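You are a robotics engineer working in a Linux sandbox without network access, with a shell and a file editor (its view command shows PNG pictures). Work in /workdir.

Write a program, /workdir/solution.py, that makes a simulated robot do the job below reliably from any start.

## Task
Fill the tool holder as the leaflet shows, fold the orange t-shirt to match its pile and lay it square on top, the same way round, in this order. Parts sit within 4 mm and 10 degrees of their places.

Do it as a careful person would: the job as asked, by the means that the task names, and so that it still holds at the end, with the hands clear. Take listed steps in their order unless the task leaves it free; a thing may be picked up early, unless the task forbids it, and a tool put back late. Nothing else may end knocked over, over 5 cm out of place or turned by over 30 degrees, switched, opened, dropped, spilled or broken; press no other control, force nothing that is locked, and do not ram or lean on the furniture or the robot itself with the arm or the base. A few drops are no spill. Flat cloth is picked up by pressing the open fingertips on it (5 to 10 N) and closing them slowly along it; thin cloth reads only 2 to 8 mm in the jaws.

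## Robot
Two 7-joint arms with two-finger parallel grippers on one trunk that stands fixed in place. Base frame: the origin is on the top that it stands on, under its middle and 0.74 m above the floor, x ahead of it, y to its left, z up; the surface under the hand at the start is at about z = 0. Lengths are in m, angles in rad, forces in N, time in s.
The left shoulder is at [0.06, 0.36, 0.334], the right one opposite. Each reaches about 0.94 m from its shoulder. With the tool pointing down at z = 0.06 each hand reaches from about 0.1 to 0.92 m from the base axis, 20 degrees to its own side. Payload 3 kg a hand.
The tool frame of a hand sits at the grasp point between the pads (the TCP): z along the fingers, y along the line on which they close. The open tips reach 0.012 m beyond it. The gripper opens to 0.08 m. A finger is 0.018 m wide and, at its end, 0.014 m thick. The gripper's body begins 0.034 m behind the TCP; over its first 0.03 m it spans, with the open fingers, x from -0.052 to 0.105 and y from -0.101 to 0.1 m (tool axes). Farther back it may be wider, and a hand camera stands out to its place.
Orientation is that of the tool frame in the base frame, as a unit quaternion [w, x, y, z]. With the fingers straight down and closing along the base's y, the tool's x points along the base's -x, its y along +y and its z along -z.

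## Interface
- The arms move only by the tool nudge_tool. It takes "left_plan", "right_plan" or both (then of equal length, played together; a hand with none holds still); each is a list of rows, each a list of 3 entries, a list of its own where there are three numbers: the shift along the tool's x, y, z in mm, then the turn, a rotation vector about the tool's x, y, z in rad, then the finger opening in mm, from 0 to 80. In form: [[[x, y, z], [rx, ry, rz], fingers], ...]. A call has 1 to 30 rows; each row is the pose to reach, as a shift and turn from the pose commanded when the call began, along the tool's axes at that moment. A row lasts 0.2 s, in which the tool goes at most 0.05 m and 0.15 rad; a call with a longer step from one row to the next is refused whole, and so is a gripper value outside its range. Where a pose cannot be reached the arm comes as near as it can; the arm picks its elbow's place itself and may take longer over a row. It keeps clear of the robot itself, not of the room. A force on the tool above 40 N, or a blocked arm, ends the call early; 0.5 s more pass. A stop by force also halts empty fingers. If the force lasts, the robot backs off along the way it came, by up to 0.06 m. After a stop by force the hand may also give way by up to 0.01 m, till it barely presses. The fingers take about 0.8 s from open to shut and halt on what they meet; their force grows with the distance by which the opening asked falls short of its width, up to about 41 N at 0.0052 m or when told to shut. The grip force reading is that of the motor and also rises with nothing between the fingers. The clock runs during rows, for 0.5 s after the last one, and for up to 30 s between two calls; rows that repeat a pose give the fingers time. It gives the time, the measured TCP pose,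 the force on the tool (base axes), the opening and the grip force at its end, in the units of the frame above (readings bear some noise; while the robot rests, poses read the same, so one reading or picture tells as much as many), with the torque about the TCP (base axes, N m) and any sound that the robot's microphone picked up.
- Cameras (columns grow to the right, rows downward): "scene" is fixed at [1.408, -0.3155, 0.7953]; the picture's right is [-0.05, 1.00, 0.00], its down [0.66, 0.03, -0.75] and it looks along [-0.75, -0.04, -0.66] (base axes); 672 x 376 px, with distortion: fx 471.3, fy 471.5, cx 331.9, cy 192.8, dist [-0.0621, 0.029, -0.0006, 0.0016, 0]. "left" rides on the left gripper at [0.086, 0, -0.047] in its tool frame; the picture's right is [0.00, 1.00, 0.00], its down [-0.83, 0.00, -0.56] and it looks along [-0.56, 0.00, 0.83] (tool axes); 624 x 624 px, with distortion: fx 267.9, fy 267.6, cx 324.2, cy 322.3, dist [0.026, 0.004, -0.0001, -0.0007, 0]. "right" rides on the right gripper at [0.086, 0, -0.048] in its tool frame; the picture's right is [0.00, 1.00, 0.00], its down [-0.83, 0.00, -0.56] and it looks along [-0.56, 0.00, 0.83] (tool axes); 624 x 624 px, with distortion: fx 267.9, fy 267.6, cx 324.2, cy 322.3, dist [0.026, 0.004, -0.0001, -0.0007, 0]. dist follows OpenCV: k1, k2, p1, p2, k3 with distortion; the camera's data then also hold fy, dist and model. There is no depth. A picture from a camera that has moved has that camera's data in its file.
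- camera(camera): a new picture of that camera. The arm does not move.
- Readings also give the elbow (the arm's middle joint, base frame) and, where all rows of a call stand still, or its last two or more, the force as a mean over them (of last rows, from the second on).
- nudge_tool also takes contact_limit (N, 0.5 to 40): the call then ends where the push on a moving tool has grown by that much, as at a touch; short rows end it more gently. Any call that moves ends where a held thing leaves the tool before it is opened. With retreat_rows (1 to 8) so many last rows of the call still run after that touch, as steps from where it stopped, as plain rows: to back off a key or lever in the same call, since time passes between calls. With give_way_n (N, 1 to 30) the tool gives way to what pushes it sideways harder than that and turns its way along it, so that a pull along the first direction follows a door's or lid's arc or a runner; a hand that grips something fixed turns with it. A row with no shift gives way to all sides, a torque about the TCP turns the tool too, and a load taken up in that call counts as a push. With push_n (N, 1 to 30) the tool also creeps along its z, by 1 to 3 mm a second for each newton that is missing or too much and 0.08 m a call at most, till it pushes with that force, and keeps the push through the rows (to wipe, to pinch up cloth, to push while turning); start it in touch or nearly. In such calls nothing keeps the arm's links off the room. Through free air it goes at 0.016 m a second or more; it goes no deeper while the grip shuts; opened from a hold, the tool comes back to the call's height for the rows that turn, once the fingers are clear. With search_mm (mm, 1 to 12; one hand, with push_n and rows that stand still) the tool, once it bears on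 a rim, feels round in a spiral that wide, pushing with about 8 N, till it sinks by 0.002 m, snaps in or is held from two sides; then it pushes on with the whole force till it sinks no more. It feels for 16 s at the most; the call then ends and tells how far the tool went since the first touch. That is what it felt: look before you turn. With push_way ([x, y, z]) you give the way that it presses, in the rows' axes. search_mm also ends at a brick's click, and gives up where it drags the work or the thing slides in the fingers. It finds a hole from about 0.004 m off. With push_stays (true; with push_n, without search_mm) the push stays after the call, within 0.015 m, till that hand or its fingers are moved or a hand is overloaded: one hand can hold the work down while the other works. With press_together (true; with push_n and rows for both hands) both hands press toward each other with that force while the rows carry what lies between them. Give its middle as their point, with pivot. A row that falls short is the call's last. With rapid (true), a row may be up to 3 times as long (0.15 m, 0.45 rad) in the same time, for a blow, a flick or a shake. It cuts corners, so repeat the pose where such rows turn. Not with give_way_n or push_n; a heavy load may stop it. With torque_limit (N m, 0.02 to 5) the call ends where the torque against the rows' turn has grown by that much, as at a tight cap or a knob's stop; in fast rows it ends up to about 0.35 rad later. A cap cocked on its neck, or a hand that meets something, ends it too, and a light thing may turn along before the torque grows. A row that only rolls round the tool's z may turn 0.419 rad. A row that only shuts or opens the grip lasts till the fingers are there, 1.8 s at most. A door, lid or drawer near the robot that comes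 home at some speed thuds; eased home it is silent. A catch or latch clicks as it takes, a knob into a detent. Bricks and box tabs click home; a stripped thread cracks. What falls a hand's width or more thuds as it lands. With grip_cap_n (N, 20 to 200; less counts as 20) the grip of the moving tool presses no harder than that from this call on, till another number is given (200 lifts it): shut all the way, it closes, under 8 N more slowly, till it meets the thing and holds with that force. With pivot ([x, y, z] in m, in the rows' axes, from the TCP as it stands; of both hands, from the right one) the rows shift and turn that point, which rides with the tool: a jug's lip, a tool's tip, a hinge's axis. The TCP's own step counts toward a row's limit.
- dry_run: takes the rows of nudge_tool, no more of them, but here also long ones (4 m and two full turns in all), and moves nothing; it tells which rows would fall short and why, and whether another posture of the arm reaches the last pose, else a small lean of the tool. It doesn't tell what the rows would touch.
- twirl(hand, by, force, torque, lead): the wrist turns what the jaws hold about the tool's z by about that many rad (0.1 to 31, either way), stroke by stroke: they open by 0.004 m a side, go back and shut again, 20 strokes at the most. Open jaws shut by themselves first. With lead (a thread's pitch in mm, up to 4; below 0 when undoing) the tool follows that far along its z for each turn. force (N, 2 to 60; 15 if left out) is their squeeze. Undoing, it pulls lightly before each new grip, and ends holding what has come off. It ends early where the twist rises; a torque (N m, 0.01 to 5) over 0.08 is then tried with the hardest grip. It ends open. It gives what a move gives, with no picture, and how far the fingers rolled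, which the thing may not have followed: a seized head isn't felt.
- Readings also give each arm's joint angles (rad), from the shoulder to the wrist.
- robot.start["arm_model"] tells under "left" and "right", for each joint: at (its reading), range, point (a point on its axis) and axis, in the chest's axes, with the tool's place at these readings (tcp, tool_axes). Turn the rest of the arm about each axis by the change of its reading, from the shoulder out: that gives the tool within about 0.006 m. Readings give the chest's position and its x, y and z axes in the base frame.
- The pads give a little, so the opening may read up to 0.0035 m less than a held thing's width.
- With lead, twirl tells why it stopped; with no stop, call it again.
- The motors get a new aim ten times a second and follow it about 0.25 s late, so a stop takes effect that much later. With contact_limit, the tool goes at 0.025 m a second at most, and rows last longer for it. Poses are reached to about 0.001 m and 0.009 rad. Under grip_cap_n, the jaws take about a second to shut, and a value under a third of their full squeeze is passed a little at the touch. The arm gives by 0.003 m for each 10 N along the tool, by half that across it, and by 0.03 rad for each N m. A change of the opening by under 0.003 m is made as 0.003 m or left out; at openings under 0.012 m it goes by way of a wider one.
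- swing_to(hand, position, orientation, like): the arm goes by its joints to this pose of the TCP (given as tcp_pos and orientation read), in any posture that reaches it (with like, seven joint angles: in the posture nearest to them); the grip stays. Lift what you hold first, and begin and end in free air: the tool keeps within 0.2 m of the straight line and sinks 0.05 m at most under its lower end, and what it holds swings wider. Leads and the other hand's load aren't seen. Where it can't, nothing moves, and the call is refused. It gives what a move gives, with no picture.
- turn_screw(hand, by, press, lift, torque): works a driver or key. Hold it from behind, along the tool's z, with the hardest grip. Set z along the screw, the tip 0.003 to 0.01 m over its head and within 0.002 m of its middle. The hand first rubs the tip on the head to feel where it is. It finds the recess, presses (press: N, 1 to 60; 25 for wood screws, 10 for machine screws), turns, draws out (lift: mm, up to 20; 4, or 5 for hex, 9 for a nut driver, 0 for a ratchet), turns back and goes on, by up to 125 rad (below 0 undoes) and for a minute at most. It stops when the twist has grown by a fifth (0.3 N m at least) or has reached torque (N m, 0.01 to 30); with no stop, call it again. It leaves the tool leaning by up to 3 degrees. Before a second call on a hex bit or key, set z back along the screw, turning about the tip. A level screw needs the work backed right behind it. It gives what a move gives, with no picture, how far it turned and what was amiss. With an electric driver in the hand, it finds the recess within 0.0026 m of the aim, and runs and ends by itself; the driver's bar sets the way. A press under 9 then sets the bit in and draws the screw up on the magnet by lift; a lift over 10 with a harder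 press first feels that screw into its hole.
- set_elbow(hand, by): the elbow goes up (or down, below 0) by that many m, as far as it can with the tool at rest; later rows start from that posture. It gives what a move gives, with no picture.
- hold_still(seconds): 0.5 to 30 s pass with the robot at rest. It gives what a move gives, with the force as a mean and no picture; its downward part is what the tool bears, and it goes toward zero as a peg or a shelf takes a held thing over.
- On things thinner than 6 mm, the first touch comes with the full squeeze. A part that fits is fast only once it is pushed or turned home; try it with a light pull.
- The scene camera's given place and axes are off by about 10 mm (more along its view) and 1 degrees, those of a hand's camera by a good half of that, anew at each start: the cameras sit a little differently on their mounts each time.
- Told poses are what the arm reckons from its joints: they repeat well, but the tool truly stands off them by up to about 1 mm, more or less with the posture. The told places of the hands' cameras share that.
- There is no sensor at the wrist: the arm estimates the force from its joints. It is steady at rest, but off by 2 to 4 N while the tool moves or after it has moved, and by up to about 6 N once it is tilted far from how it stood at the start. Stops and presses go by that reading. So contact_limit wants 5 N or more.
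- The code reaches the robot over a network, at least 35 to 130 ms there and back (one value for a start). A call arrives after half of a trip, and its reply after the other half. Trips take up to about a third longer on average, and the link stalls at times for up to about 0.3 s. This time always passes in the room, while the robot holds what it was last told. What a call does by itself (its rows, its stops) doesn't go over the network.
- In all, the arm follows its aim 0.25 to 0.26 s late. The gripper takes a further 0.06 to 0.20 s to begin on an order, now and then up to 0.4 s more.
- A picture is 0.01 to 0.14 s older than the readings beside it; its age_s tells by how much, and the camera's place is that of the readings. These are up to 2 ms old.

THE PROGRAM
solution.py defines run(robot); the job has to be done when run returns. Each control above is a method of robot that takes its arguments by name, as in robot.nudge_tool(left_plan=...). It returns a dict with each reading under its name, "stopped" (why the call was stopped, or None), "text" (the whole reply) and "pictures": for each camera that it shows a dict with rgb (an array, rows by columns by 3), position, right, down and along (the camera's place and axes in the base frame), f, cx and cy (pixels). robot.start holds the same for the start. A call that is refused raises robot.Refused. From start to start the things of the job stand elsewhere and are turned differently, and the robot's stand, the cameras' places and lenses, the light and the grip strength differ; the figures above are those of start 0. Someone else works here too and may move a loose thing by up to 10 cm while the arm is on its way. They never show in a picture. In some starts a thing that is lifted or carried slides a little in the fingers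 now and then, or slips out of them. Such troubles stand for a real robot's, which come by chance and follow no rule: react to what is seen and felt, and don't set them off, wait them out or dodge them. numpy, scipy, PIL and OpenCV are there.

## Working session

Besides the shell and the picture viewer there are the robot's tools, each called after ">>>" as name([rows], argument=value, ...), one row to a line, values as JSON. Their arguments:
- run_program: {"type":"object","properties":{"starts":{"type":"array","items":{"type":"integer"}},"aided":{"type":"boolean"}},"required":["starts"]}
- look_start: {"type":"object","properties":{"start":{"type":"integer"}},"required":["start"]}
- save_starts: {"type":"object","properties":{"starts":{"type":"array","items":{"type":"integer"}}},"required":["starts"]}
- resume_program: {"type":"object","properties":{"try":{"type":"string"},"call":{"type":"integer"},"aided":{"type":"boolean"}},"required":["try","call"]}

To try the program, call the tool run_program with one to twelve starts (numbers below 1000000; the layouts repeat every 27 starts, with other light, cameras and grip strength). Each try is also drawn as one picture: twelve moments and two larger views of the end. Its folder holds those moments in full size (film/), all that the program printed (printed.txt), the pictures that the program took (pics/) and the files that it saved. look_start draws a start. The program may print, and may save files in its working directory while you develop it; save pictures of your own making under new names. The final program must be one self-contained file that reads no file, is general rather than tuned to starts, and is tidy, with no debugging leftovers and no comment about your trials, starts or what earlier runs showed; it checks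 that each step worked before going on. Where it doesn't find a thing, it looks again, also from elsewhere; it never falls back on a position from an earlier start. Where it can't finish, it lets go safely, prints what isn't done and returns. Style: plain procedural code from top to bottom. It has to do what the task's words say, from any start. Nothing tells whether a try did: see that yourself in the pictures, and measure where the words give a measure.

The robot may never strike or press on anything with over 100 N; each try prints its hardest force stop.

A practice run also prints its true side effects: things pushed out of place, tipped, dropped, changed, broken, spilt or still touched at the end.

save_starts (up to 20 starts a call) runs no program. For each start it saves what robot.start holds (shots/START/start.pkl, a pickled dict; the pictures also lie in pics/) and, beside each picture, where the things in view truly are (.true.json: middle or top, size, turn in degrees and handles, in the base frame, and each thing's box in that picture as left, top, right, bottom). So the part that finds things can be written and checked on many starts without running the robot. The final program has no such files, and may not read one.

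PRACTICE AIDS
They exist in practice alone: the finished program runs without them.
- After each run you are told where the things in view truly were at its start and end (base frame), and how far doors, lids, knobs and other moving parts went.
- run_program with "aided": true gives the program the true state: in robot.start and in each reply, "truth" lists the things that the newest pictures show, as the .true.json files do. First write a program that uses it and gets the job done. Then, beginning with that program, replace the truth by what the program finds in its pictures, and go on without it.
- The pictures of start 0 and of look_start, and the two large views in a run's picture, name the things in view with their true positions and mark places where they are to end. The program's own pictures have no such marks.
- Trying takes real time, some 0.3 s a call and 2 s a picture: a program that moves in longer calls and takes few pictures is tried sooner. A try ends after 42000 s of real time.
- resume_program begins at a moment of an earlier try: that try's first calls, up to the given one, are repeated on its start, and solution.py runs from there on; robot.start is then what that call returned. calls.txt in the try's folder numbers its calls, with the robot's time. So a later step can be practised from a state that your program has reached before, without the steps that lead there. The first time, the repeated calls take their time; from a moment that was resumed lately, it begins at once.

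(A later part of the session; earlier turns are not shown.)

>>> run_program(starts=[64,67,68,73,74,56,57,61], aided=true)

```text
start 64: the program crashed; ended at 180 s after 116 calls; force stops 1, the hardest at 46 N; side effects: none; picture: runs/066_start64/film.png
truly, at the start (base frame, m): chalk reel middle [0.861, -0.289, 0.016], turned 144.0 degrees; pocket tape middle [0.837, -0.404, 0.015], turned 118.0 degrees; plumb bob middle [0.75, -0.335, 0.013], turned 138.0 degrees; white crayon middle [0.744, -0.264, 0.009], turned 130.0 degrees; black crayon middle [0.652, -0.271, 0.009], turned 155.0 degrees; chalk flask middle [0.866, -0.541, 0.051], turned 138.0 degrees; orange t-shirt middle [0.418, -0.19, 0.002], its own corners (two of the hem, then the upper outer ends) [[0.473, 0.122, 0.002], [0.73, -0.136, 0.003], [0.522, -0.474, 0.003], [0.134, -0.086, 0.003]], the middle of its top edge [0.26, -0.349, 0.002], 100% lying open; tool holder leaflet middle [0.452, -0.74, 0.133], turned 141.0 degrees
truly, at the end (base frame, m): chalk reel middle [0.861, -0.289, 0.016], turned 144.0 degrees; pocket tape middle [0.837, -0.404, 0.015], turned 118.0 degrees; plumb bob middle [0.75, -0.335, 0.013], turned 138.0 degrees; white crayon middle [0.744, -0.264, 0.009], turned 130.0 degrees; black crayon middle [0.652, -0.271, 0.009], turned 155.0 degrees; chalk flask middle [0.866, -0.541, 0.051], turned 138.0 degrees; orange t-shirt middle [0.412, -0.168, 0.002], its own corners (two of the hem, then the upper outer ends) [[0.454, 0.139, 0.002], [0.714, -0.092, 0.006], [0.529, -0.445, 0.002], [0.128, -0.078, 0.001]], the middle of its top edge [0.262, -0.331, 0.002], 100% lying open; folded orange t-shirt middle [0.17, 0.148, 0.031], turned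 144.0 degrees; folded orange t-shirt middle [0.177, 0.141, 0.01], turned 141.0 degrees
Traceback (most recent call last):
  File "solution.py", line 1475, in run
    play(robot, {hand: down_rows})
    ~~~~^^^^^^^^^^^^^^^^^^^^^^^^^^
  File "solution.py", line 182, in play
    NOW.update(robot.nudge_tool(**plans_for(parts), **options))
               ~~~~~~~~~~~~~~~~^^^^^^^^^^^^^^^^^^^^^^^^^^^^^^^
  File "solution.py", line 1407, in g
    try: r = f(**kw)
             ~^^^^^^
Refused: row 1 steps farther than a row can; nothing moved

start 67: the program crashed; ended at 170 s after 116 calls; force stops 2, the hardest at 61 N; side effects: none; picture: runs/066_start67/film.png
truly, at the start (base frame, m): chalk reel middle [0.888, -0.34, 0.016], turned 153.0 degrees; pocket tape middle [0.791, -0.383, 0.015], turned 123.0 degrees; plumb bob middle [0.745, -0.331, 0.013], turned 127.0 degrees; white crayon middle [0.724, -0.278, 0.009], turned 128.0 degrees; black crayon middle [0.603, -0.312, 0.009], turned 123.0 degrees; chalk flask middle [0.841, -0.451, 0.051], turned 129.0 degrees; orange t-shirt middle [0.418, -0.19, 0.002], its own corners (two of the hem, then the upper outer ends) [[0.473, 0.122, 0.002], [0.73, -0.136, 0.003], [0.522, -0.474, 0.003], [0.134, -0.086, 0.003]], the middle of its top edge [0.259, -0.349, 0.002], 100% lying open; tool holder leaflet middle [0.59, -0.749, 0.133], turned 143.0 degrees
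truly, at the end (base frame, m): chalk reel middle [0.888, -0.34, 0.016], turned 153.0 degrees; pocket tape middle [0.791, -0.383, 0.015], turned 123.0 degrees; plumb bob middle [0.745, -0.331, 0.013], turned 127.0 degrees; white crayon middle [0.724, -0.278, 0.009], turned 128.0 degrees; black crayon middle [0.603, -0.312, 0.009], turned 123.0 degrees; chalk flask middle [0.841, -0.451, 0.051], turned 129.0 degrees; orange t-shirt middle [0.415, -0.172, 0.002], its own corners (two of the hem, then the upper outer ends) [[0.457, 0.136, 0.002], [0.721, -0.101, 0.002], [0.53, -0.45, 0.002], [0.13, -0.08, 0.001]], the middle of its top edge [0.264, -0.333, 0.002], 100% lying open; folded orange t-shirt middle [0.226, 0.151, 0.031], turned 134.0 degrees; folded orange t-shirt middle [0.23, 0.152, 0.01], turned 132.0 degrees
Traceback (most recent call last):
  File "solution.py", line 1475, in run
    play(robot, {hand: down_rows})
    ~~~~^^^^^^^^^^^^^^^^^^^^^^^^^^
  File "solution.py", line 182, in play
    NOW.update(robot.nudge_tool(**plans_for(parts), **options))
               ~~~~~~~~~~~~~~~~^^^^^^^^^^^^^^^^^^^^^^^^^^^^^^^
  File "solution.py", line 1407, in g
    try: r = f(**kw)
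             ~^^^^^^
Refused: row 1 steps farther than a row can; nothing moved

start 68: the program crashed; ended at 179 s after 117 calls; force stops 2, the hardest at 51 N; side effects: none; picture: runs/066_start68/film.png
truly, at the start (base frame, m): chalk reel middle [0.909, -0.362, 0.016], turned 139.0 degrees; pocket tape middle [0.816, -0.406, 0.015], turned 141.0 degrees; plumb bob middle [0.754, -0.33, 0.013], turned 120.0 degrees; white crayon middle [0.737, -0.265, 0.009], turned 141.0 degrees; black crayon middle [0.706, -0.221, 0.009], turned 146.0 degrees; chalk flask middle [0.847, -0.463, 0.051], turned 137.0 degrees; orange t-shirt middle [0.418, -0.19, 0.002], its own corners (two of the hem, then the upper outer ends) [[0.473, 0.122, 0.002], [0.73, -0.136, 0.003], [0.522, -0.474, 0.003], [0.134, -0.086, 0.003]], the middle of its top edge [0.259, -0.349, 0.002], 100% lying open; tool holder leaflet middle [0.644, -0.75, 0.133], turned 141.0 degrees
truly, at the end (base frame, m): chalk reel middle [0.909, -0.362, 0.016], turned 139.0 degrees; pocket tape middle [0.816, -0.406, 0.015], turned 141.0 degrees; plumb bob middle [0.754, -0.33, 0.013], turned 120.0 degrees; white crayon middle [0.737, -0.265, 0.009], turned 141.0 degrees; black crayon middle [0.706, -0.221, 0.009], turned 146.0 degrees; chalk flask middle [0.847, -0.463, 0.051], turned 137.0 degrees; orange t-shirt middle [0.412, -0.177, 0.002], its own corners (two of the hem, then the upper outer ends) [[0.453, 0.132, 0.002], [0.711, -0.097, 0.002], [0.53, -0.455, 0.002], [0.124, -0.092, 0.003]], the middle of its top edge [0.265, -0.342, 0.002], 100% lying open; folded orange t-shirt middle [0.208, 0.157, 0.031], turned 152.0 degrees; folded orange t-shirt middle [0.216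, 0.151, 0.01], turned 149.0 degrees
Traceback (most recent call last):
  File "solution.py", line 1475, in run
    play(robot, {hand: down_rows})
    ~~~~^^^^^^^^^^^^^^^^^^^^^^^^^^
  File "solution.py", line 182, in play
    NOW.update(robot.nudge_tool(**plans_for(parts), **options))
               ~~~~~~~~~~~~~~~~^^^^^^^^^^^^^^^^^^^^^^^^^^^^^^^
  File "solution.py", line 1407, in g
    try: r = f(**kw)
             ~^^^^^^
Refused: row 1 steps farther than a row can; nothing moved

start 73: the program crashed; ended at 182 s after 116 calls; force stops 2, the hardest at 48 N; side effects: none; picture: runs/066_start73/film.png
truly, at the start (base frame, m): chalk reel middle [0.862, -0.3, 0.016], turned 143.0 degrees; pocket tape middle [0.819, -0.406, 0.015], turned 143.0 degrees; plumb bob middle [0.756, -0.34, 0.013], turned 140.0 degrees; white crayon middle [0.755, -0.246, 0.009], turned 144.0 degrees; black crayon middle [0.628, -0.303, 0.009], turned 118.0 degrees; chalk flask middle [0.889, -0.442, 0.051], turned 160.0 degrees; orange t-shirt middle [0.418, -0.19, 0.002], its own corners (two of the hem, then the upper outer ends) [[0.473, 0.122, 0.002], [0.73, -0.136, 0.003], [0.522, -0.474, 0.003], [0.134, -0.086, 0.003]], the middle of its top edge [0.26, -0.349, 0.002], 100% lying open; tool holder leaflet middle [0.581, -0.773, 0.133], turned 134.0 degrees
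truly, at the end (base frame, m): chalk reel middle [0.862, -0.3, 0.016], turned 143.0 degrees; pocket tape middle [0.819, -0.406, 0.015], turned 143.0 degrees; plumb bob middle [0.756, -0.34, 0.013], turned 140.0 degrees; white crayon middle [0.755, -0.246, 0.009], turned 144.0 degrees; black crayon middle [0.628, -0.303, 0.009], turned 118.0 degrees; chalk flask middle [0.889, -0.442, 0.051], turned 160.0 degrees; orange t-shirt middle [0.414, -0.173, 0.002], its own corners (two of the hem, then the upper outer ends) [[0.459, 0.129, 0.002], [0.718, -0.097, 0.003], [0.531, -0.451, 0.002], [0.129, -0.083, 0.001]], the middle of its top edge [0.265, -0.335, 0.002], 100% lying open; folded orange t-shirt middle [0.209, 0.165, 0.031], turned 141.0 degrees; folded orange t-shirt middle [0.213, 0.16, 0.01], turned 138.0 degrees
Traceback (most recent call last):
  File "solution.py", line 1475, in run
    play(robot, {hand: down_rows})
    ~~~~^^^^^^^^^^^^^^^^^^^^^^^^^^
  File "solution.py", line 182, in play
    NOW.update(robot.nudge_tool(**plans_for(parts), **options))
               ~~~~~~~~~~~~~~~~^^^^^^^^^^^^^^^^^^^^^^^^^^^^^^^
  File "solution.py", line 1407, in g
    try: r = f(**kw)
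             ~^^^^^^
Refused: row 1 steps farther than a row can; nothing moved

start 74: the program crashed; ended at 177 s after 117 calls; force stops 4, the hardest at 71 N; side effects: none; picture: runs/066_start74/film.png
truly, at the start (base frame, m): chalk reel middle [0.899, -0.338, 0.016], turned 124.0 degrees; pocket tape middle [0.83, -0.418, 0.015], turned 136.0 degrees; plumb bob middle [0.756, -0.33, 0.013], turned 136.0 degrees; white crayon middle [0.718, -0.298, 0.009], turned 142.0 degrees; black crayon middle [0.655, -0.277, 0.009], turned 142.0 degrees; chalk flask middle [0.872, -0.481, 0.051], turned 133.0 degrees; orange t-shirt middle [0.418, -0.19, 0.002], its own corners (two of the hem, then the upper outer ends) [[0.473, 0.122, 0.002], [0.73, -0.136, 0.003], [0.522, -0.474, 0.003], [0.134, -0.086, 0.003]], the middle of its top edge [0.259, -0.349, 0.002], 100% lying open; tool holder leaflet middle [0.537, -0.767, 0.133], turned 140.0 degrees
truly, at the end (base frame, m): chalk reel middle [0.899, -0.338, 0.016], turned 124.0 degrees; pocket tape middle [0.83, -0.418, 0.015], turned 136.0 degrees; plumb bob middle [0.756, -0.33, 0.013], turned 136.0 degrees; white crayon middle [0.718, -0.298, 0.009], turned 142.0 degrees; black crayon middle [0.655, -0.277, 0.009], turned 142.0 degrees; chalk flask middle [0.872, -0.481, 0.051], turned 133.0 degrees; orange t-shirt middle [0.413, -0.173, 0.002], its own corners (two of the hem, then the upper outer ends) [[0.459, 0.131, 0.002], [0.715, -0.098, 0.01], [0.527, -0.45, 0.003], [0.128, -0.083, 0.002]], the middle of its top edge [0.262, -0.335, 0.002], 100% lying open; folded orange t-shirt middle [0.202, 0.133, 0.031], turned 127.0 degrees; folded orange t-shirt middle [0.202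, 0.137, 0.01], turned 125.0 degrees
Traceback (most recent call last):
  File "solution.py", line 1475, in run
    play(robot, {hand: down_rows})
    ~~~~^^^^^^^^^^^^^^^^^^^^^^^^^^
  File "solution.py", line 182, in play
    NOW.update(robot.nudge_tool(**plans_for(parts), **options))
               ~~~~~~~~~~~~~~~~^^^^^^^^^^^^^^^^^^^^^^^^^^^^^^^
  File "solution.py", line 1407, in g
    try: r = f(**kw)
             ~^^^^^^
Refused: row 1 steps farther than a row can; nothing moved

start 56: the program crashed; ended at 175 s after 116 calls; force stops 2, the hardest at 59 N; side effects: none; picture: runs/066_start56/film.png
truly, at the start (base frame, m): chalk reel middle [0.881, -0.347, 0.016], turned 143.0 degrees; pocket tape middle [0.802, -0.401, 0.015], turned 140.0 degrees; plumb bob middle [0.751, -0.324, 0.013], turned 133.0 degrees; white crayon middle [0.741, -0.262, 0.009], turned 135.0 degrees; black crayon middle [0.661, -0.269, 0.009], turned 133.0 degrees; chalk flask middle [0.9, -0.477, 0.051], turned 157.0 degrees; orange t-shirt middle [0.418, -0.19, 0.002], its own corners (two of the hem, then the upper outer ends) [[0.473, 0.122, 0.002], [0.73, -0.136, 0.003], [0.522, -0.474, 0.003], [0.134, -0.086, 0.003]], the middle of its top edge [0.26, -0.349, 0.002], 100% lying open; tool holder leaflet middle [0.521, -0.769, 0.133], turned 137.0 degrees
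truly, at the end (base frame, m): chalk reel middle [0.881, -0.347, 0.016], turned 143.0 degrees; pocket tape middle [0.802, -0.401, 0.015], turned 140.0 degrees; plumb bob middle [0.751, -0.324, 0.013], turned 133.0 degrees; white crayon middle [0.741, -0.262, 0.009], turned 135.0 degrees; black crayon middle [0.661, -0.269, 0.009], turned 133.0 degrees; chalk flask middle [0.9, -0.477, 0.051], turned 157.0 degrees; orange t-shirt middle [0.418, -0.178, 0.002], its own corners (two of the hem, then the upper outer ends) [[0.469, 0.125, 0.002], [0.725, -0.111, 0.003], [0.528, -0.459, 0.002], [0.135, -0.082, 0.001]], the middle of its top edge [0.264, -0.336, 0.002], 100% lying open; folded orange t-shirt middle [0.165, 0.164, 0.031], turned 130.0 degrees; folded orange t-shirt middle [0.166, 0.167, 0.01], turned 127.0 degrees
Traceback (most recent call last):
  File "solution.py", line 1479, in run
    ok = play(robot, {hand: shut}, **({'contact_limit': limit} if limit else {}))
  File "solution.py", line 182, in play
    NOW.update(robot.nudge_tool(**plans_for(parts), **options))
               ~~~~~~~~~~~~~~~~^^^^^^^^^^^^^^^^^^^^^^^^^^^^^^^
  File "solution.py", line 1407, in g
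    try: r = f(**kw)
             ~^^^^^^
Refused: row 1 steps farther than a row can; nothing moved

start 57: the program crashed; ended at 170 s after 115 calls; force stops 2, the hardest at 53 N; side effects: none; picture: runs/066_start57/film.png
truly, at the start (base frame, m): chalk reel middle [0.875, -0.331, 0.016], turned 138.0 degrees; pocket tape middle [0.825, -0.422, 0.015], turned 147.0 degrees; plumb bob middle [0.768, -0.311, 0.013], turned 125.0 degrees; white crayon middle [0.75, -0.253, 0.009], turned 130.0 degrees; black crayon middle [0.645, -0.344, 0.009], turned 133.0 degrees; chalk flask middle [0.867, -0.498, 0.051], turned 106.0 degrees; orange t-shirt middle [0.418, -0.19, 0.002], its own corners (two of the hem, then the upper outer ends) [[0.473, 0.122, 0.002], [0.73, -0.136, 0.003], [0.522, -0.474, 0.003], [0.134, -0.086, 0.003]], the middle of its top edge [0.26, -0.349, 0.002], 100% lying open; tool holder leaflet middle [0.579, -0.757, 0.133], turned 131.0 degrees
truly, at the end (base frame, m): chalk reel middle [0.875, -0.331, 0.016], turned 138.0 degrees; pocket tape middle [0.825, -0.422, 0.015], turned 147.0 degrees; plumb bob middle [0.768, -0.311, 0.013], turned 125.0 degrees; white crayon middle [0.75, -0.253, 0.009], turned 130.0 degrees; black crayon middle [0.645, -0.344, 0.009], turned 133.0 degrees; chalk flask middle [0.867, -0.498, 0.051], turned 106.0 degrees; orange t-shirt middle [0.419, -0.176, 0.002], its own corners (two of the hem, then the upper outer ends) [[0.472, 0.125, 0.002], [0.724, -0.108, 0.002], [0.529, -0.456, 0.002], [0.138, -0.077, 0.001]], the middle of its top edge [0.264, -0.335, 0.002], 100% lying open; folded orange t-shirt middle [0.178, 0.14, 0.031], turned 127.0 degrees; folded orange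 t-shirt middle [0.177, 0.144, 0.01], turned 124.0 degrees
Traceback (most recent call last):
  File "solution.py", line 1475, in run
    play(robot, {hand: down_rows})
    ~~~~^^^^^^^^^^^^^^^^^^^^^^^^^^
  File "solution.py", line 182, in play
    NOW.update(robot.nudge_tool(**plans_for(parts), **options))
               ~~~~~~~~~~~~~~~~^^^^^^^^^^^^^^^^^^^^^^^^^^^^^^^
  File "solution.py", line 1407, in g
    try: r = f(**kw)
             ~^^^^^^
Refused: row 1 steps farther than a row can; nothing moved

start 61: the program crashed; ended at 177 s after 116 calls; force stops 2, the hardest at 53 N; side effects: none; picture: runs/066_start61/film.png
truly, at the start (base frame, m): chalk reel middle [0.879, -0.31, 0.016], turned 119.0 degrees; pocket tape middle [0.827, -0.38, 0.015], turned 128.0 degrees; plumb bob middle [0.765, -0.342, 0.013], turned 133.0 degrees; white crayon middle [0.68, -0.334, 0.009], turned 123.0 degrees; black crayon middle [0.61, -0.294, 0.009], turned 129.0 degrees; chalk flask middle [0.902, -0.42, 0.051], turned 171.0 degrees; orange t-shirt middle [0.418, -0.19, 0.002], its own corners (two of the hem, then the upper outer ends) [[0.473, 0.122, 0.002], [0.73, -0.136, 0.003], [0.522, -0.474, 0.003], [0.134, -0.086, 0.003]], the middle of its top edge [0.26, -0.349, 0.002], 100% lying open; tool holder leaflet middle [0.473, -0.727, 0.133], turned 125.0 degrees
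truly, at the end (base frame, m): chalk reel middle [0.879, -0.31, 0.016], turned 119.0 degrees; pocket tape middle [0.827, -0.38, 0.015], turned 128.0 degrees; plumb bob middle [0.765, -0.342, 0.013], turned 133.0 degrees; white crayon middle [0.68, -0.334, 0.009], turned 123.0 degrees; black crayon middle [0.61, -0.294, 0.009], turned 129.0 degrees; chalk flask middle [0.902, -0.42, 0.051], turned 171.0 degrees; orange t-shirt middle [0.415, -0.179, 0.002], its own corners (two of the hem, then the upper outer ends) [[0.462, 0.127, 0.002], [0.719, -0.106, 0.002], [0.529, -0.457, 0.002], [0.13, -0.089, 0.002]], the middle of its top edge [0.263, -0.339, 0.002], 100% lying open; folded orange t-shirt middle [0.166, 0.161, 0.031], turned 124.0 degrees; folded orange t-shirt middle [0.166, 0.164, 0.01], turned 122.0 degrees
Traceback (most recent call last):
  File "solution.py", line 1475, in run
    play(robot, {hand: down_rows})
    ~~~~^^^^^^^^^^^^^^^^^^^^^^^^^^
  File "solution.py", line 182, in play
    NOW.update(robot.nudge_tool(**plans_for(parts), **options))
               ~~~~~~~~~~~~~~~~^^^^^^^^^^^^^^^^^^^^^^^^^^^^^^^
  File "solution.py", line 1407, in g
    try: r = f(**kw)
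             ~^^^^^^
Refused: row 1 steps farther than a row can; nothing moved
```

```bash
cd /workdir; for f in runs/066_*/log.txt; do echo $f; grep PINCH $f | cut -c1-200; done; grep -h -B1 "STOP" runs/066_*/log.txt | cut -c1-190
```

```text
runs/066_start56/log.txt
PINCH left 0 0.0035 9 pre [1.1 1.4 7.2] end [-0.3  2.1  6.4] w 0.0042 stops [(10, 'stopped in row 3 (', 0.0273), (20, 'stopped in row 3 (', 0.0123)]
PINCH left 1 0.0025 9 pre [ 0.4 -1.1  9.8] end [-2.9 -0.1  7.5] w 0.0039 stops [(10, 'stopped in row 3 (', 0.0282)]
PINCH left 2 0.0015 9 pre [0.5 1.9 6.2] end [0.9 3.1 2.8] w 0.0027 stops [(10, 'stopped in row 3 (', 0.0273)]
PINCH left 3 0.0025 13 pre [0.2 0.7 6.2] end [ 1.5 -0.6  3.7] w 0.0111 stops [(10, 'stopped in row 3 (', 0.0309), (20, 'stopped in row 2 (', 0.0222), (None, 'stopped in row 3 (', 0.0111)]
PINCH left 4 0.0035 9 pre [-3.7  0.7 11.8] end [2.  0.1 7.1] w 0.0036 stops [(10, 'stopped in row 2 (', 0.0321)]
PINCH left 5 0.0025 9 pre [-2.5  2.   7.3] end [0.9 0.4 6.8] w 0.0036 stops [(10, 'stopped in row 3 (', 0.0279)]
PINCH left 6 0.0015 9 pre [0.4 1.6 3.9] end [2.2 1.7 4.6] w 0.0042 stops []
PINCH left 7 0.0025 13 pre [-2.7  0.6  5.7] end [2.  1.8 2.2] w 0.0036 stops [(10, 'stopped in row 4 (', 0.0264)]
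PINCH right 8 0.0035 9 pre [ 0.3 -0.1 14.1] end [-2.  -0.8  2.5] w 0.0018 stops [(10, 'stopped in row 2 (', 0.0327), (20, 'stopped in row 4 (', 0.0123), (None, 'stopped in row 5 (', 0.0018)]
runs/066_start57/log.txt
PINCH left 0 0.0015 9 pre [-1.2 -0.9  6. ] end [-1.9  1.2  4.4] w 0.0028 stops [(10, 'stopped in row 4 (', 0.0229)]
PINCH left 1 0.0025 13 pre [1.3 0.2 8.4] end [1.  0.1 1. ] w 0.0084 stops [(10, 'stopped in row 3 (', 0.031), (20, 'stopped in row 3 (', 0.0195), (None, 'stopped in row 3 (', 0.0084)]
PINCH left 2 0.0035 9 pre [ 0.6  2.4 11.1] end [0.5 2.5 1.1] w 0.0071 stops [(10, 'stopped in row 3 (', 0.0282), (20, 'stopped in row 1 (', 0.0214), (None, 'stopped in row 3 (', 0.0071)]
PINCH left 3 0.0025 9 pre [-2.4  1.8  8.2] end [-1.7  0.8  7.1] w 0.0031 stops [(10, 'stopped in row 3 (', 0.0279), (20, 'stopped in row 1 (', 0.0211)]
PINCH left 4 0.0015 9 pre [1.3 0.5 4.4] end [3.2 2.5 2.7] w 0.0031 stops [(10, 'stopped in row 2 (', 0.0329)]
PINCH left 5 0.0025 13 pre [-1.   0.7  8.2] end [1.1 0.6 5.3] w 0.004 stops [(10, 'stopped in row 3 (', 0.0304)]
PINCH left 6 0.0035 9 pre [-3.2  2.4 11.6] end [2.3 1.4 8. ] w 0.0034 stops [(10, 'stopped in row 3 (', 0.0276)]
PINCH left 7 0.0025 9 pre [-3.1  0.5  8.3] end [1.9 0.4 4.6] w 0.0047 stops [(10, 'stopped in row 4 (', 0.0232)]
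PINCH right 8 0.0015 9 pre [2.1 0.3 9.3] end [-0.4 -1.3  3.2] w 0.0022 stops [(10, 'stopped in row 3 (', 0.0279)]
runs/066_start61/log.txt
PINCH left 0 0.0035 9 pre [-1.9  1.5 11. ] end [-0.8  1.8  8. ] w 0.0041 stops [(10, 'stopped in row 3 (', 0.0281), (20, 'stopped in row 2 (', 0.0163)]
PINCH left 1 0.0025 9 pre [-2.1  2.2  9.5] end [-1.6  1.1  7. ] w 0.0026 stops [(10, 'stopped in row 3 (', 0.0278)]
PINCH left 2 0.0015 9 pre [-0.6  1.4  4.3] end [-2.7  1.5  8.4] w 0.003 stops [(10, 'stopped in row 3 (', 0.0281), (20, 'stopped in row 2 (', 0.0185)]
PINCH left 3 0.0025 13 pre [-0.6  0.9  8.7] end [ 0.  -0.1  4. ] w 0.0089 stops [(10, 'stopped in row 3 (', 0.0307), (20, 'stopped in row 3 (', 0.0192), (None, 'stopped in row 3 (', 0.0089)]
PINCH left 4 0.0035 9 pre [-3.8  2.4 10. ] end [3.5 1.7 6.1] w 0.0041 stops [(10, 'stopped in row 2 (', 0.0326)]
PINCH left 5 0.0025 9 pre [-3.3  1.4  7. ] end [0.7 0.1 5.1] w 0.0026 stops [(10, 'stopped in row 4 (', 0.0237)]
PINCH left 6 0.0015 9 pre [-1.2  1.   4.6] end [ 0.1 -0.3  5.3] w 0.0037 stops [(10, 'stopped in row 4 (', 0.0211)]
PINCH left 7 0.0025 13 pre [-3.6  1.9  6.9] end [ 0.4 -0.5  2.7] w 0.003 stops [(10, 'stopped in row 3 (', 0.0281)]
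PINCH right 8 0.0035 9 pre [ 1.9  0.5 11.3] end [ 1.4 -0.2  2.7] w 0.0022 stops [(10, 'stopped in row 2 (', 0.0322), (20, 'stopped in row 6 (', 0.0052), (None, 'stopped in row 2 (', 0.0022)]
runs/066_start64/log.txt
PINCH left 0 0.0015 9 pre [-0.1 -0.9  5.5] end [0.  0.  6.3] w 0.0034 stops [(10, 'stopped in row 3 (', 0.0282), (20, 'stopped in row 3 (', 0.0136)]
PINCH left 1 0.0025 13 pre [-1.9  0.1  7.3] end [-0.9  0.   2.3] w 0.0071 stops [(10, 'stopped in row 3 (', 0.0307), (20, 'stopped in row 2 (', 0.0146), (None, 'stopped in row 2 (', 0.0071)]
PINCH left 2 0.0035 9 pre [-1.5  3.3 11.2] end [-1.7  3.1  9.8] w 0.0034 stops [(10, 'stopped in row 3 (', 0.0282), (20, 'stopped in row 2 (', 0.0174)]
PINCH left 3 0.0025 9 pre [1.1 0.8 4.7] end [-2.8  2.6 10.7] w 0.0028 stops [(10, 'stopped in row 3 (', 0.0257), (20, 'stopped in row 2 (', 0.0102)]
PINCH left 4 0.0015 9 pre [-2.4  1.   4.8] end [0.1 2.  2.5] w 0.0025 stops [(10, 'stopped in row 3 (', 0.0273), (20, 'stopped in row 3 (', 0.0143)]
PINCH left 5 0.0025 13 pre [-5.2  0.5  8. ] end [0.6 0.5 3.9] w 0.004 stops [(10, 'stopped in row 3 (', 0.0304)]
PINCH left 6 0.0035 9 pre [-4.4  2.  10.3] end [2.3 1.6 5.2] w 0.0037 stops [(10, 'stopped in row 3 (', 0.0273)]
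PINCH left 7 0.0025 9 pre [-0.6  0.4  8.1] end [ 2.3  2.2 10.4] w 0.0031 stops []
PINCH right 8 0.0015 9 pre [1.4 0.5 7.4] end [ 0.1 -0.4  5.4] w 0.0025 stops [(10, 'stopped in row 3 (', 0.0279)]
runs/066_start67/log.txt
PINCH left 0 0.0025 13 pre [-3.   1.4  8. ] end [-1.8  1.4  5. ] w 0.009 stops [(10, 'stopped in row 3 (', 0.0308), (20, 'stopped in row 4 (', 0.0164), (None, 'stopped in row 2 (', 0.009)]
PINCH left 1 0.0035 9 pre [-2.9  3.3  9.2] end [0.  0.2 2.9] w 0.0055 stops [(10, 'stopped in row 2 (', 0.0328), (20, 'stopped in row 2 (', 0.0226), (None, 'stopped in row 3 (', 0.0055)]
PINCH left 2 0.0025 9 pre [0.  0.3 4.9] end [-1.5  2.3  9.6] w 0.0027 stops [(10, 'stopped in row 3 (', 0.0273), (20, 'stopped in row 2 (', 0.0175)]
PINCH left 3 0.0015 9 pre [-0.2  0.2  3.4] end [-1.8  1.3  3. ] w 0.0023 stops [(10, 'stopped in row 3 (', 0.0281), (20, 'stopped in row 2 (', 0.0172)]
PINCH left 4 0.0025 13 pre [-1.4  0.7  5.2] end [-0.4 -0.5  5.8] w 0.0023 stops [(10, 'stopped in row 3 (', 0.0304)]
PINCH left 5 0.0035 9 pre [-4.6  1.6 10.5] end [0.6 1.3 5.8] w 0.0039 stops [(10, 'stopped in row 3 (', 0.0277)]
PINCH left 6 0.0025 9 pre [-2.8  0.1  4.5] end [ 0.9 -0.4  4.3] w 0.0035 stops [(10, 'stopped in row 3 (', 0.0257)]
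PINCH left 7 0.0015 9 pre [-1.4  0.5  5.2] end [ 1.  -0.4  3.6] w 0.0035 stops [(10, 'stopped in row 5 (', 0.0168)]
PINCH right 8 0.0025 13 pre [ 0.   0.4 12.7] end [-0.8 -1.6  6.5] w 0.002 stops [(10, 'stopped in row 3 (', 0.0312)]
runs/066_start68/log.txt
PINCH left 0 0.0025 13 pre [-1.8  2.2  8.5] end [-0.1 -0.2  1.6] w 0.0139 stops [(10, 'stopped in row 3 (', 0.0307), (20, 'stopped in row 2 (', 0.0246), (None, 'stopped in row 3 (', 0.0139)]
PINCH left 1 0.0035 9 pre [-2.5  1.5  8.5] end [-2.5  3.3  9.4] w 0.0038 stops [(10, 'stopped in row 2 (', 0.0325), (20, 'stopped in row 2 (', 0.0223)]
PINCH left 2 0.0025 9 pre [-2.   3.1  8.1] end [-3.6  2.4 11.2] w 0.0029 stops [(10, 'stopped in row 3 (', 0.0275), (20, 'stopped in row 3 (', 0.0128)]
PINCH left 3 0.0015 9 pre [ 0.6 -0.3  3.1] end [-1.5 -0.1  4.6] w 0.0043 stops [(10, 'stopped in row 3 (', 0.0273), (20, 'stopped in row 2 (', 0.0165)]
PINCH left 4 0.0025 13 pre [-0.9  1.8  4.6] end [1.5 1.7 3.7] w 0.0023 stops [(10, 'stopped in row 5 (', 0.0246)]
PINCH left 5 0.0035 9 pre [-4.5  3.9  9.6] end [3.  1.5 7.5] w 0.0041 stops [(10, 'stopped in row 3 (', 0.0278)]
PINCH left 6 0.0025 9 pre [-2.5  2.   7.3] end [2.4 1.9 4.6] w 0.0049 stops [(10, 'stopped in row 3 (', 0.0278)]
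PINCH left 7 0.0015 9 pre [-2.6  2.1  2.1] end [0.4 1.8 0.7] w 0.0038 stops [(10, 'stopped in row 4 (', 0.022)]
PINCH right 8 0.0025 13 pre [-1.8 -0.2  8.2] end [-0.3 -1.8  5.3] w 0.0026 stops [(10, 'stopped in row 2 (', 0.0336), (20, 'stopped in row 13 ', 0.0026)]
runs/066_start73/log.txt
PINCH left 0 0.0015 9 pre [-2.9 -1.5  5.4] end [-1.6 -1.9  5.7] w 0.0027 stops [(10, 'stopped in row 3 (', 0.0272), (20, 'stopped in row 2 (', 0.0187)]
PINCH left 1 0.0025 13 pre [-1.8  0.1  5.7] end [-1.4  1.5  1. ] w 0.0105 stops [(10, 'stopped in row 3 (', 0.0303), (20, 'stopped in row 2 (', 0.0235), (None, 'stopped in row 3 (', 0.0105)]
PINCH left 2 0.0035 9 pre [-0.5 -0.1 12.4] end [-1.1  1.6  8.9] w 0.0034 stops [(10, 'stopped in row 3 (', 0.0279), (20, 'stopped in row 2 (', 0.0156)]
PINCH left 3 0.0025 9 pre [3.3 1.5 8.1] end [ 3.2 -1.8  1.7] w 0.0095 stops [(10, 'stopped in row 2 (', 0.0323), (20, 'stopped in row 2 (', 0.0224), (None, 'stopped in row 3 (', 0.0095)]
PINCH left 4 0.0015 9 pre [-4.3  2.2  5.3] end [-0.6  1.8  3.3] w 0.0031 stops [(10, 'stopped in row 5 (', 0.0167)]
PINCH left 5 0.0025 13 pre [-3.7  1.2  6.6] end [ 0.1 -0.2  3.6] w 0.0048 stops [(10, 'stopped in row 4 (', 0.0275)]
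PINCH left 6 0.0035 9 pre [-3.4  1.4  9.1] end [1.7 1.3 6.8] w 0.0048 stops [(10, 'stopped in row 3 (', 0.0282)]
PINCH left 7 0.0025 9 pre [-1.5  1.8  5.8] end [0.2 1.2 9.4] w 0.0034 stops []
PINCH right 8 0.0015 9 pre [-2.2  1.8  2.9] end [-3.1 -0.5  1.8] w 0.0024 stops [(10, 'stopped in row 3 (', 0.0279), (20, 'stopped in row 7 (', 0.0024)]
runs/066_start74/log.txt
PINCH left 0 0.0025 9 pre [-0.8  2.3  4.9] end [-0.6  2.8  1.4] w 0.0024 stops [(10, 'stopped in row 3 (', 0.0276), (20, 'stopped in row 3 (', 0.013), (None, 'stopped in row 3 (', 0.0024)]
PINCH left 1 0.0015 9 pre [-1.9 -0.2  3.8] end [-2.9  1.1  6.7] w 0.0024 stops [(10, 'stopped in row 3 (', 0.0274), (20, 'stopped in row 2 (', 0.0173)]
PINCH left 2 0.0025 13 pre [-1.1 -1.7  6.8] end [-1.5 -3.   1.5] w 0.0137 stops [(10, 'stopped in row 3 (', 0.0312), (20, 'stopped in row 2 (', 0.0245), (None, 'stopped in row 3 (', 0.0137)]
PINCH left 3 0.0035 9 pre [-4.6  2.8  8.8] end [-3.5  2.7 10.1] w 0.0029 stops [(10, 'stopped in row 3 (', 0.0278), (20, 'stopped in row 1 (', 0.0218)]
PINCH left 4 0.0025 9 pre [-2.5  0.1  5.9] end [1.8 1.4 5.4] w 0.0031 stops [(10, 'stopped in row 3 (', 0.0276)]
PINCH left 5 0.0015 9 pre [-3.4  2.5  3.3] end [-0.7  0.5  3.8] w 0.0046 stops [(10, 'stopped in row 3 (', 0.0276)]
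PINCH left 6 0.0025 13 pre [-4.   0.9  3.3] end [-1.3  0.   3.2] w 0.0036 stops [(10, 'stopped in row 3 (', 0.0307)]
PINCH left 7 0.0035 9 pre [-5.9  0.1  6.6] end [0.3 0.4 3.9] w 0.0036 stops [(10, 'stopped in row 3 (', 0.0262)]
PINCH right 8 0.0025 9 pre [ 0.2 -1.1  9.6] end [-2.2 -1.2  2.9] w 0.0019 stops [(10, 'stopped in row 3 (', 0.0276), (20, 'stopped in row 6 (', 0.0019), (None, 'stopped in row 2 (', 0.0019)]
61 87.5  | l [0.337, -0.0358, 0.0141] F[1.5, -1.0, 3.9] w0.0111
      STOP stopped in row 3 (left hand): the force on the tool passed its limit at 55 N (the readings are from after the stop); the commanded pose is now the measured one
--
105 166.7  | r [0.1725, -0.1536, 0.0148] F[0.3, -0.1, 3.1] w0.0018
      STOP stopped in row 5 (right hand): the force on the tool passed its limit at 59 N (the readings are from after the stop); the commanded pose is now the measured one
--
44 62.9  | l [0.4237, 0.0474, 0.0144] F[2.3, -0.9, 1.8] w0.0084
      STOP stopped in row 3 (left hand): the force on the tool passed its limit at 45 N (the readings are from after the stop); the commanded pose is now the measured one
--
53 75.2  | l [0.3814, 0.0046, 0.0146] F[0.6, 0.1, 0.8] w0.0071
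      STOP stopped in row 3 (left hand): the force on the tool passed its limit at 53 N (the readings are from after the stop); the commanded pose is now the measured one
--
62 89.8  | l [0.3372, -0.0352, 0.0145] F[-1.5, -0.1, 4.3] w0.0089
      STOP stopped in row 3 (left hand): the force on the tool passed its limit at 50 N (the readings are from after the stop); the commanded pose is now the measured one
--
107 171.6  | r [0.1663, -0.16, 0.0147] F[1.3, -1.1, 2.6] w0.0022
      STOP stopped in row 2 (right hand): the force on the tool passed its limit at 53 N (the readings are from after the stop); the commanded pose is now the measured one
--
45 65.3  | l [0.4155, 0.0522, 0.0144] F[0.8, 0.4, 2.6] w0.0071
      STOP stopped in row 2 (left hand): the force on the tool passed its limit at 46 N (the readings are from after the stop); the commanded pose is now the measured one
--
36 50.2  | l [0.4636, 0.0916, 0.0138] F[-2.2, 0.1, 4.9] w0.009
      STOP stopped in row 2 (left hand): the force on the tool passed its limit at 54 N (the readings are from after the stop); the commanded pose is now the measured one
--
45 62.3  | l [0.4209, 0.0504, 0.0144] F[-0.1, -1.7, 3.0] w0.0055
      STOP stopped in row 3 (left hand): the force on the tool passed its limit at 61 N (the readings are from after the stop); the commanded pose is now the measured one
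--
36 48.4  | l [0.4628, 0.0915, 0.0142] F[0.5, -1.1, 0.9] w0.0139
      STOP stopped in row 3 (left hand): the force on the tool passed its limit at 49 N (the readings are from after the stop); the commanded pose is now the measured one
--
109 172.6 move:211 | r [0.1711, -0.1553, 0.016] F[-1.5, -1.8, 1.9] w0.0026
      STOP stopped in row 1 (right hand): the force on the tool passed its limit at 51 N (the readings are from after the stop); the commanded pose is now the measured one
--
45 67.1  | l [0.4192, 0.0483, 0.0145] F[-2.0, 1.6, 0.1] w0.0105
      STOP stopped in row 3 (left hand): the force on the tool passed its limit at 42 N (the readings are from after the stop); the commanded pose is now the measured one
--
63 94.2  | l [0.3355, -0.0357, 0.0145] F[-0.4, -0.9, 0.2] w0.0095
      STOP stopped in row 3 (left hand): the force on the tool passed its limit at 48 N (the readings are from after the stop); the commanded pose is now the measured one
--
36 49.7  | l [0.4654, 0.0892, 0.0144] F[-0.2, 1.7, 2.2] w0.0024
      STOP stopped in row 3 (left hand): the force on the tool passed its limit at 52 N (the readings are from after the stop); the commanded pose is now the measured one
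--
54 79.3  | l [0.3788, 0.007, 0.0144] F[-0.8, -0.2, 2.6] w0.0137
      STOP stopped in row 3 (left hand): the force on the tool passed its limit at 48 N (the readings are from after the stop); the commanded pose is now the measured one
--
108 168.7  | r [0.1711, -0.1548, 0.0159] F[-1.0, 0.7, 2.3] w0.0019
      STOP stopped in row 2 (right hand): the force on the tool passed its limit at 71 N (the readings are from after the stop); the commanded pose is now the measured one
--
109 169.3 move:211 | r [0.1712, -0.1549, 0.0149] F[0.8, 1.6, 3.3] w0.0019
      STOP stopped in row 1 (right hand): the force on the tool passed its limit at 49 N (the readings are from after the stop); the commanded pose is now the measured one
```

```bash
cd /workdir; ls; ls src tmp | head -100; wc -l src/*.py
```

```text
pics
runs
shots
solution.py
src
src_dev
start0
tmp
src:
a_motion.py
b_camera.py
c_find.py
d_tools.py
e_cloth.py
f_shirt.py
z_run.py

tmp:
G.npy
a.py
arm.py
brief.py
cal.py
cs.py
data.py
dd.py
dev_cloth.py
dev_droop.py
dev_full.py
dev_gather.py
dev_head.py
dev_log.py
dev_piles.py
dev_pinch.py
dev_post.py
dev_probe.py
dev_tools.py
dev_var.py
ends.py
f_shirt_pageturn.py
fallback_056.py
fallback_060.py
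fin.py
final_061.py
fitgeo.py
full.sh
geo.py
kin.py
kin2.py
last.sh
lib0.py
lib1.py
lint.py
mk.sh
mounts.pkl
o.png
o2.png
p1.txt
p2.txt
piles.npy
pk.py
r1.py
r2.py
raw.py
row.py
row2.py
see.py
sh.py
sh2.py
shapes.py
sheet.py
sheet0.png
sheet1.png
sheet2.png
show2.py
show3.py
show_fit.py
show_paint.py
sv.py
t_far.py
t_far2.py
t_find.py
t_find2.py
t_hold.py
t_hov2.py
t_hover.py
t_land.py
t_land2.py
t_land3.py
t_land4.py
t_land5.py
t_land6.py
t_lay.py
t_pale.py
t_plan.py
t_post.py
t_rand.py
t_reach.py
t_reach2.py
t_reg.py
t_seat.py
t_shape.py
t_stop.py
t_tri.py
tools_only_v1.py
v1.py
view.py
vis.py
  259 src/a_motion.py
  104 src/b_camera.py
  296 src/c_find.py
  283 src/d_tools.py
  130 src/e_cloth.py
  274 src/f_shirt.py
   41 src/z_run.py
 1387 total
```

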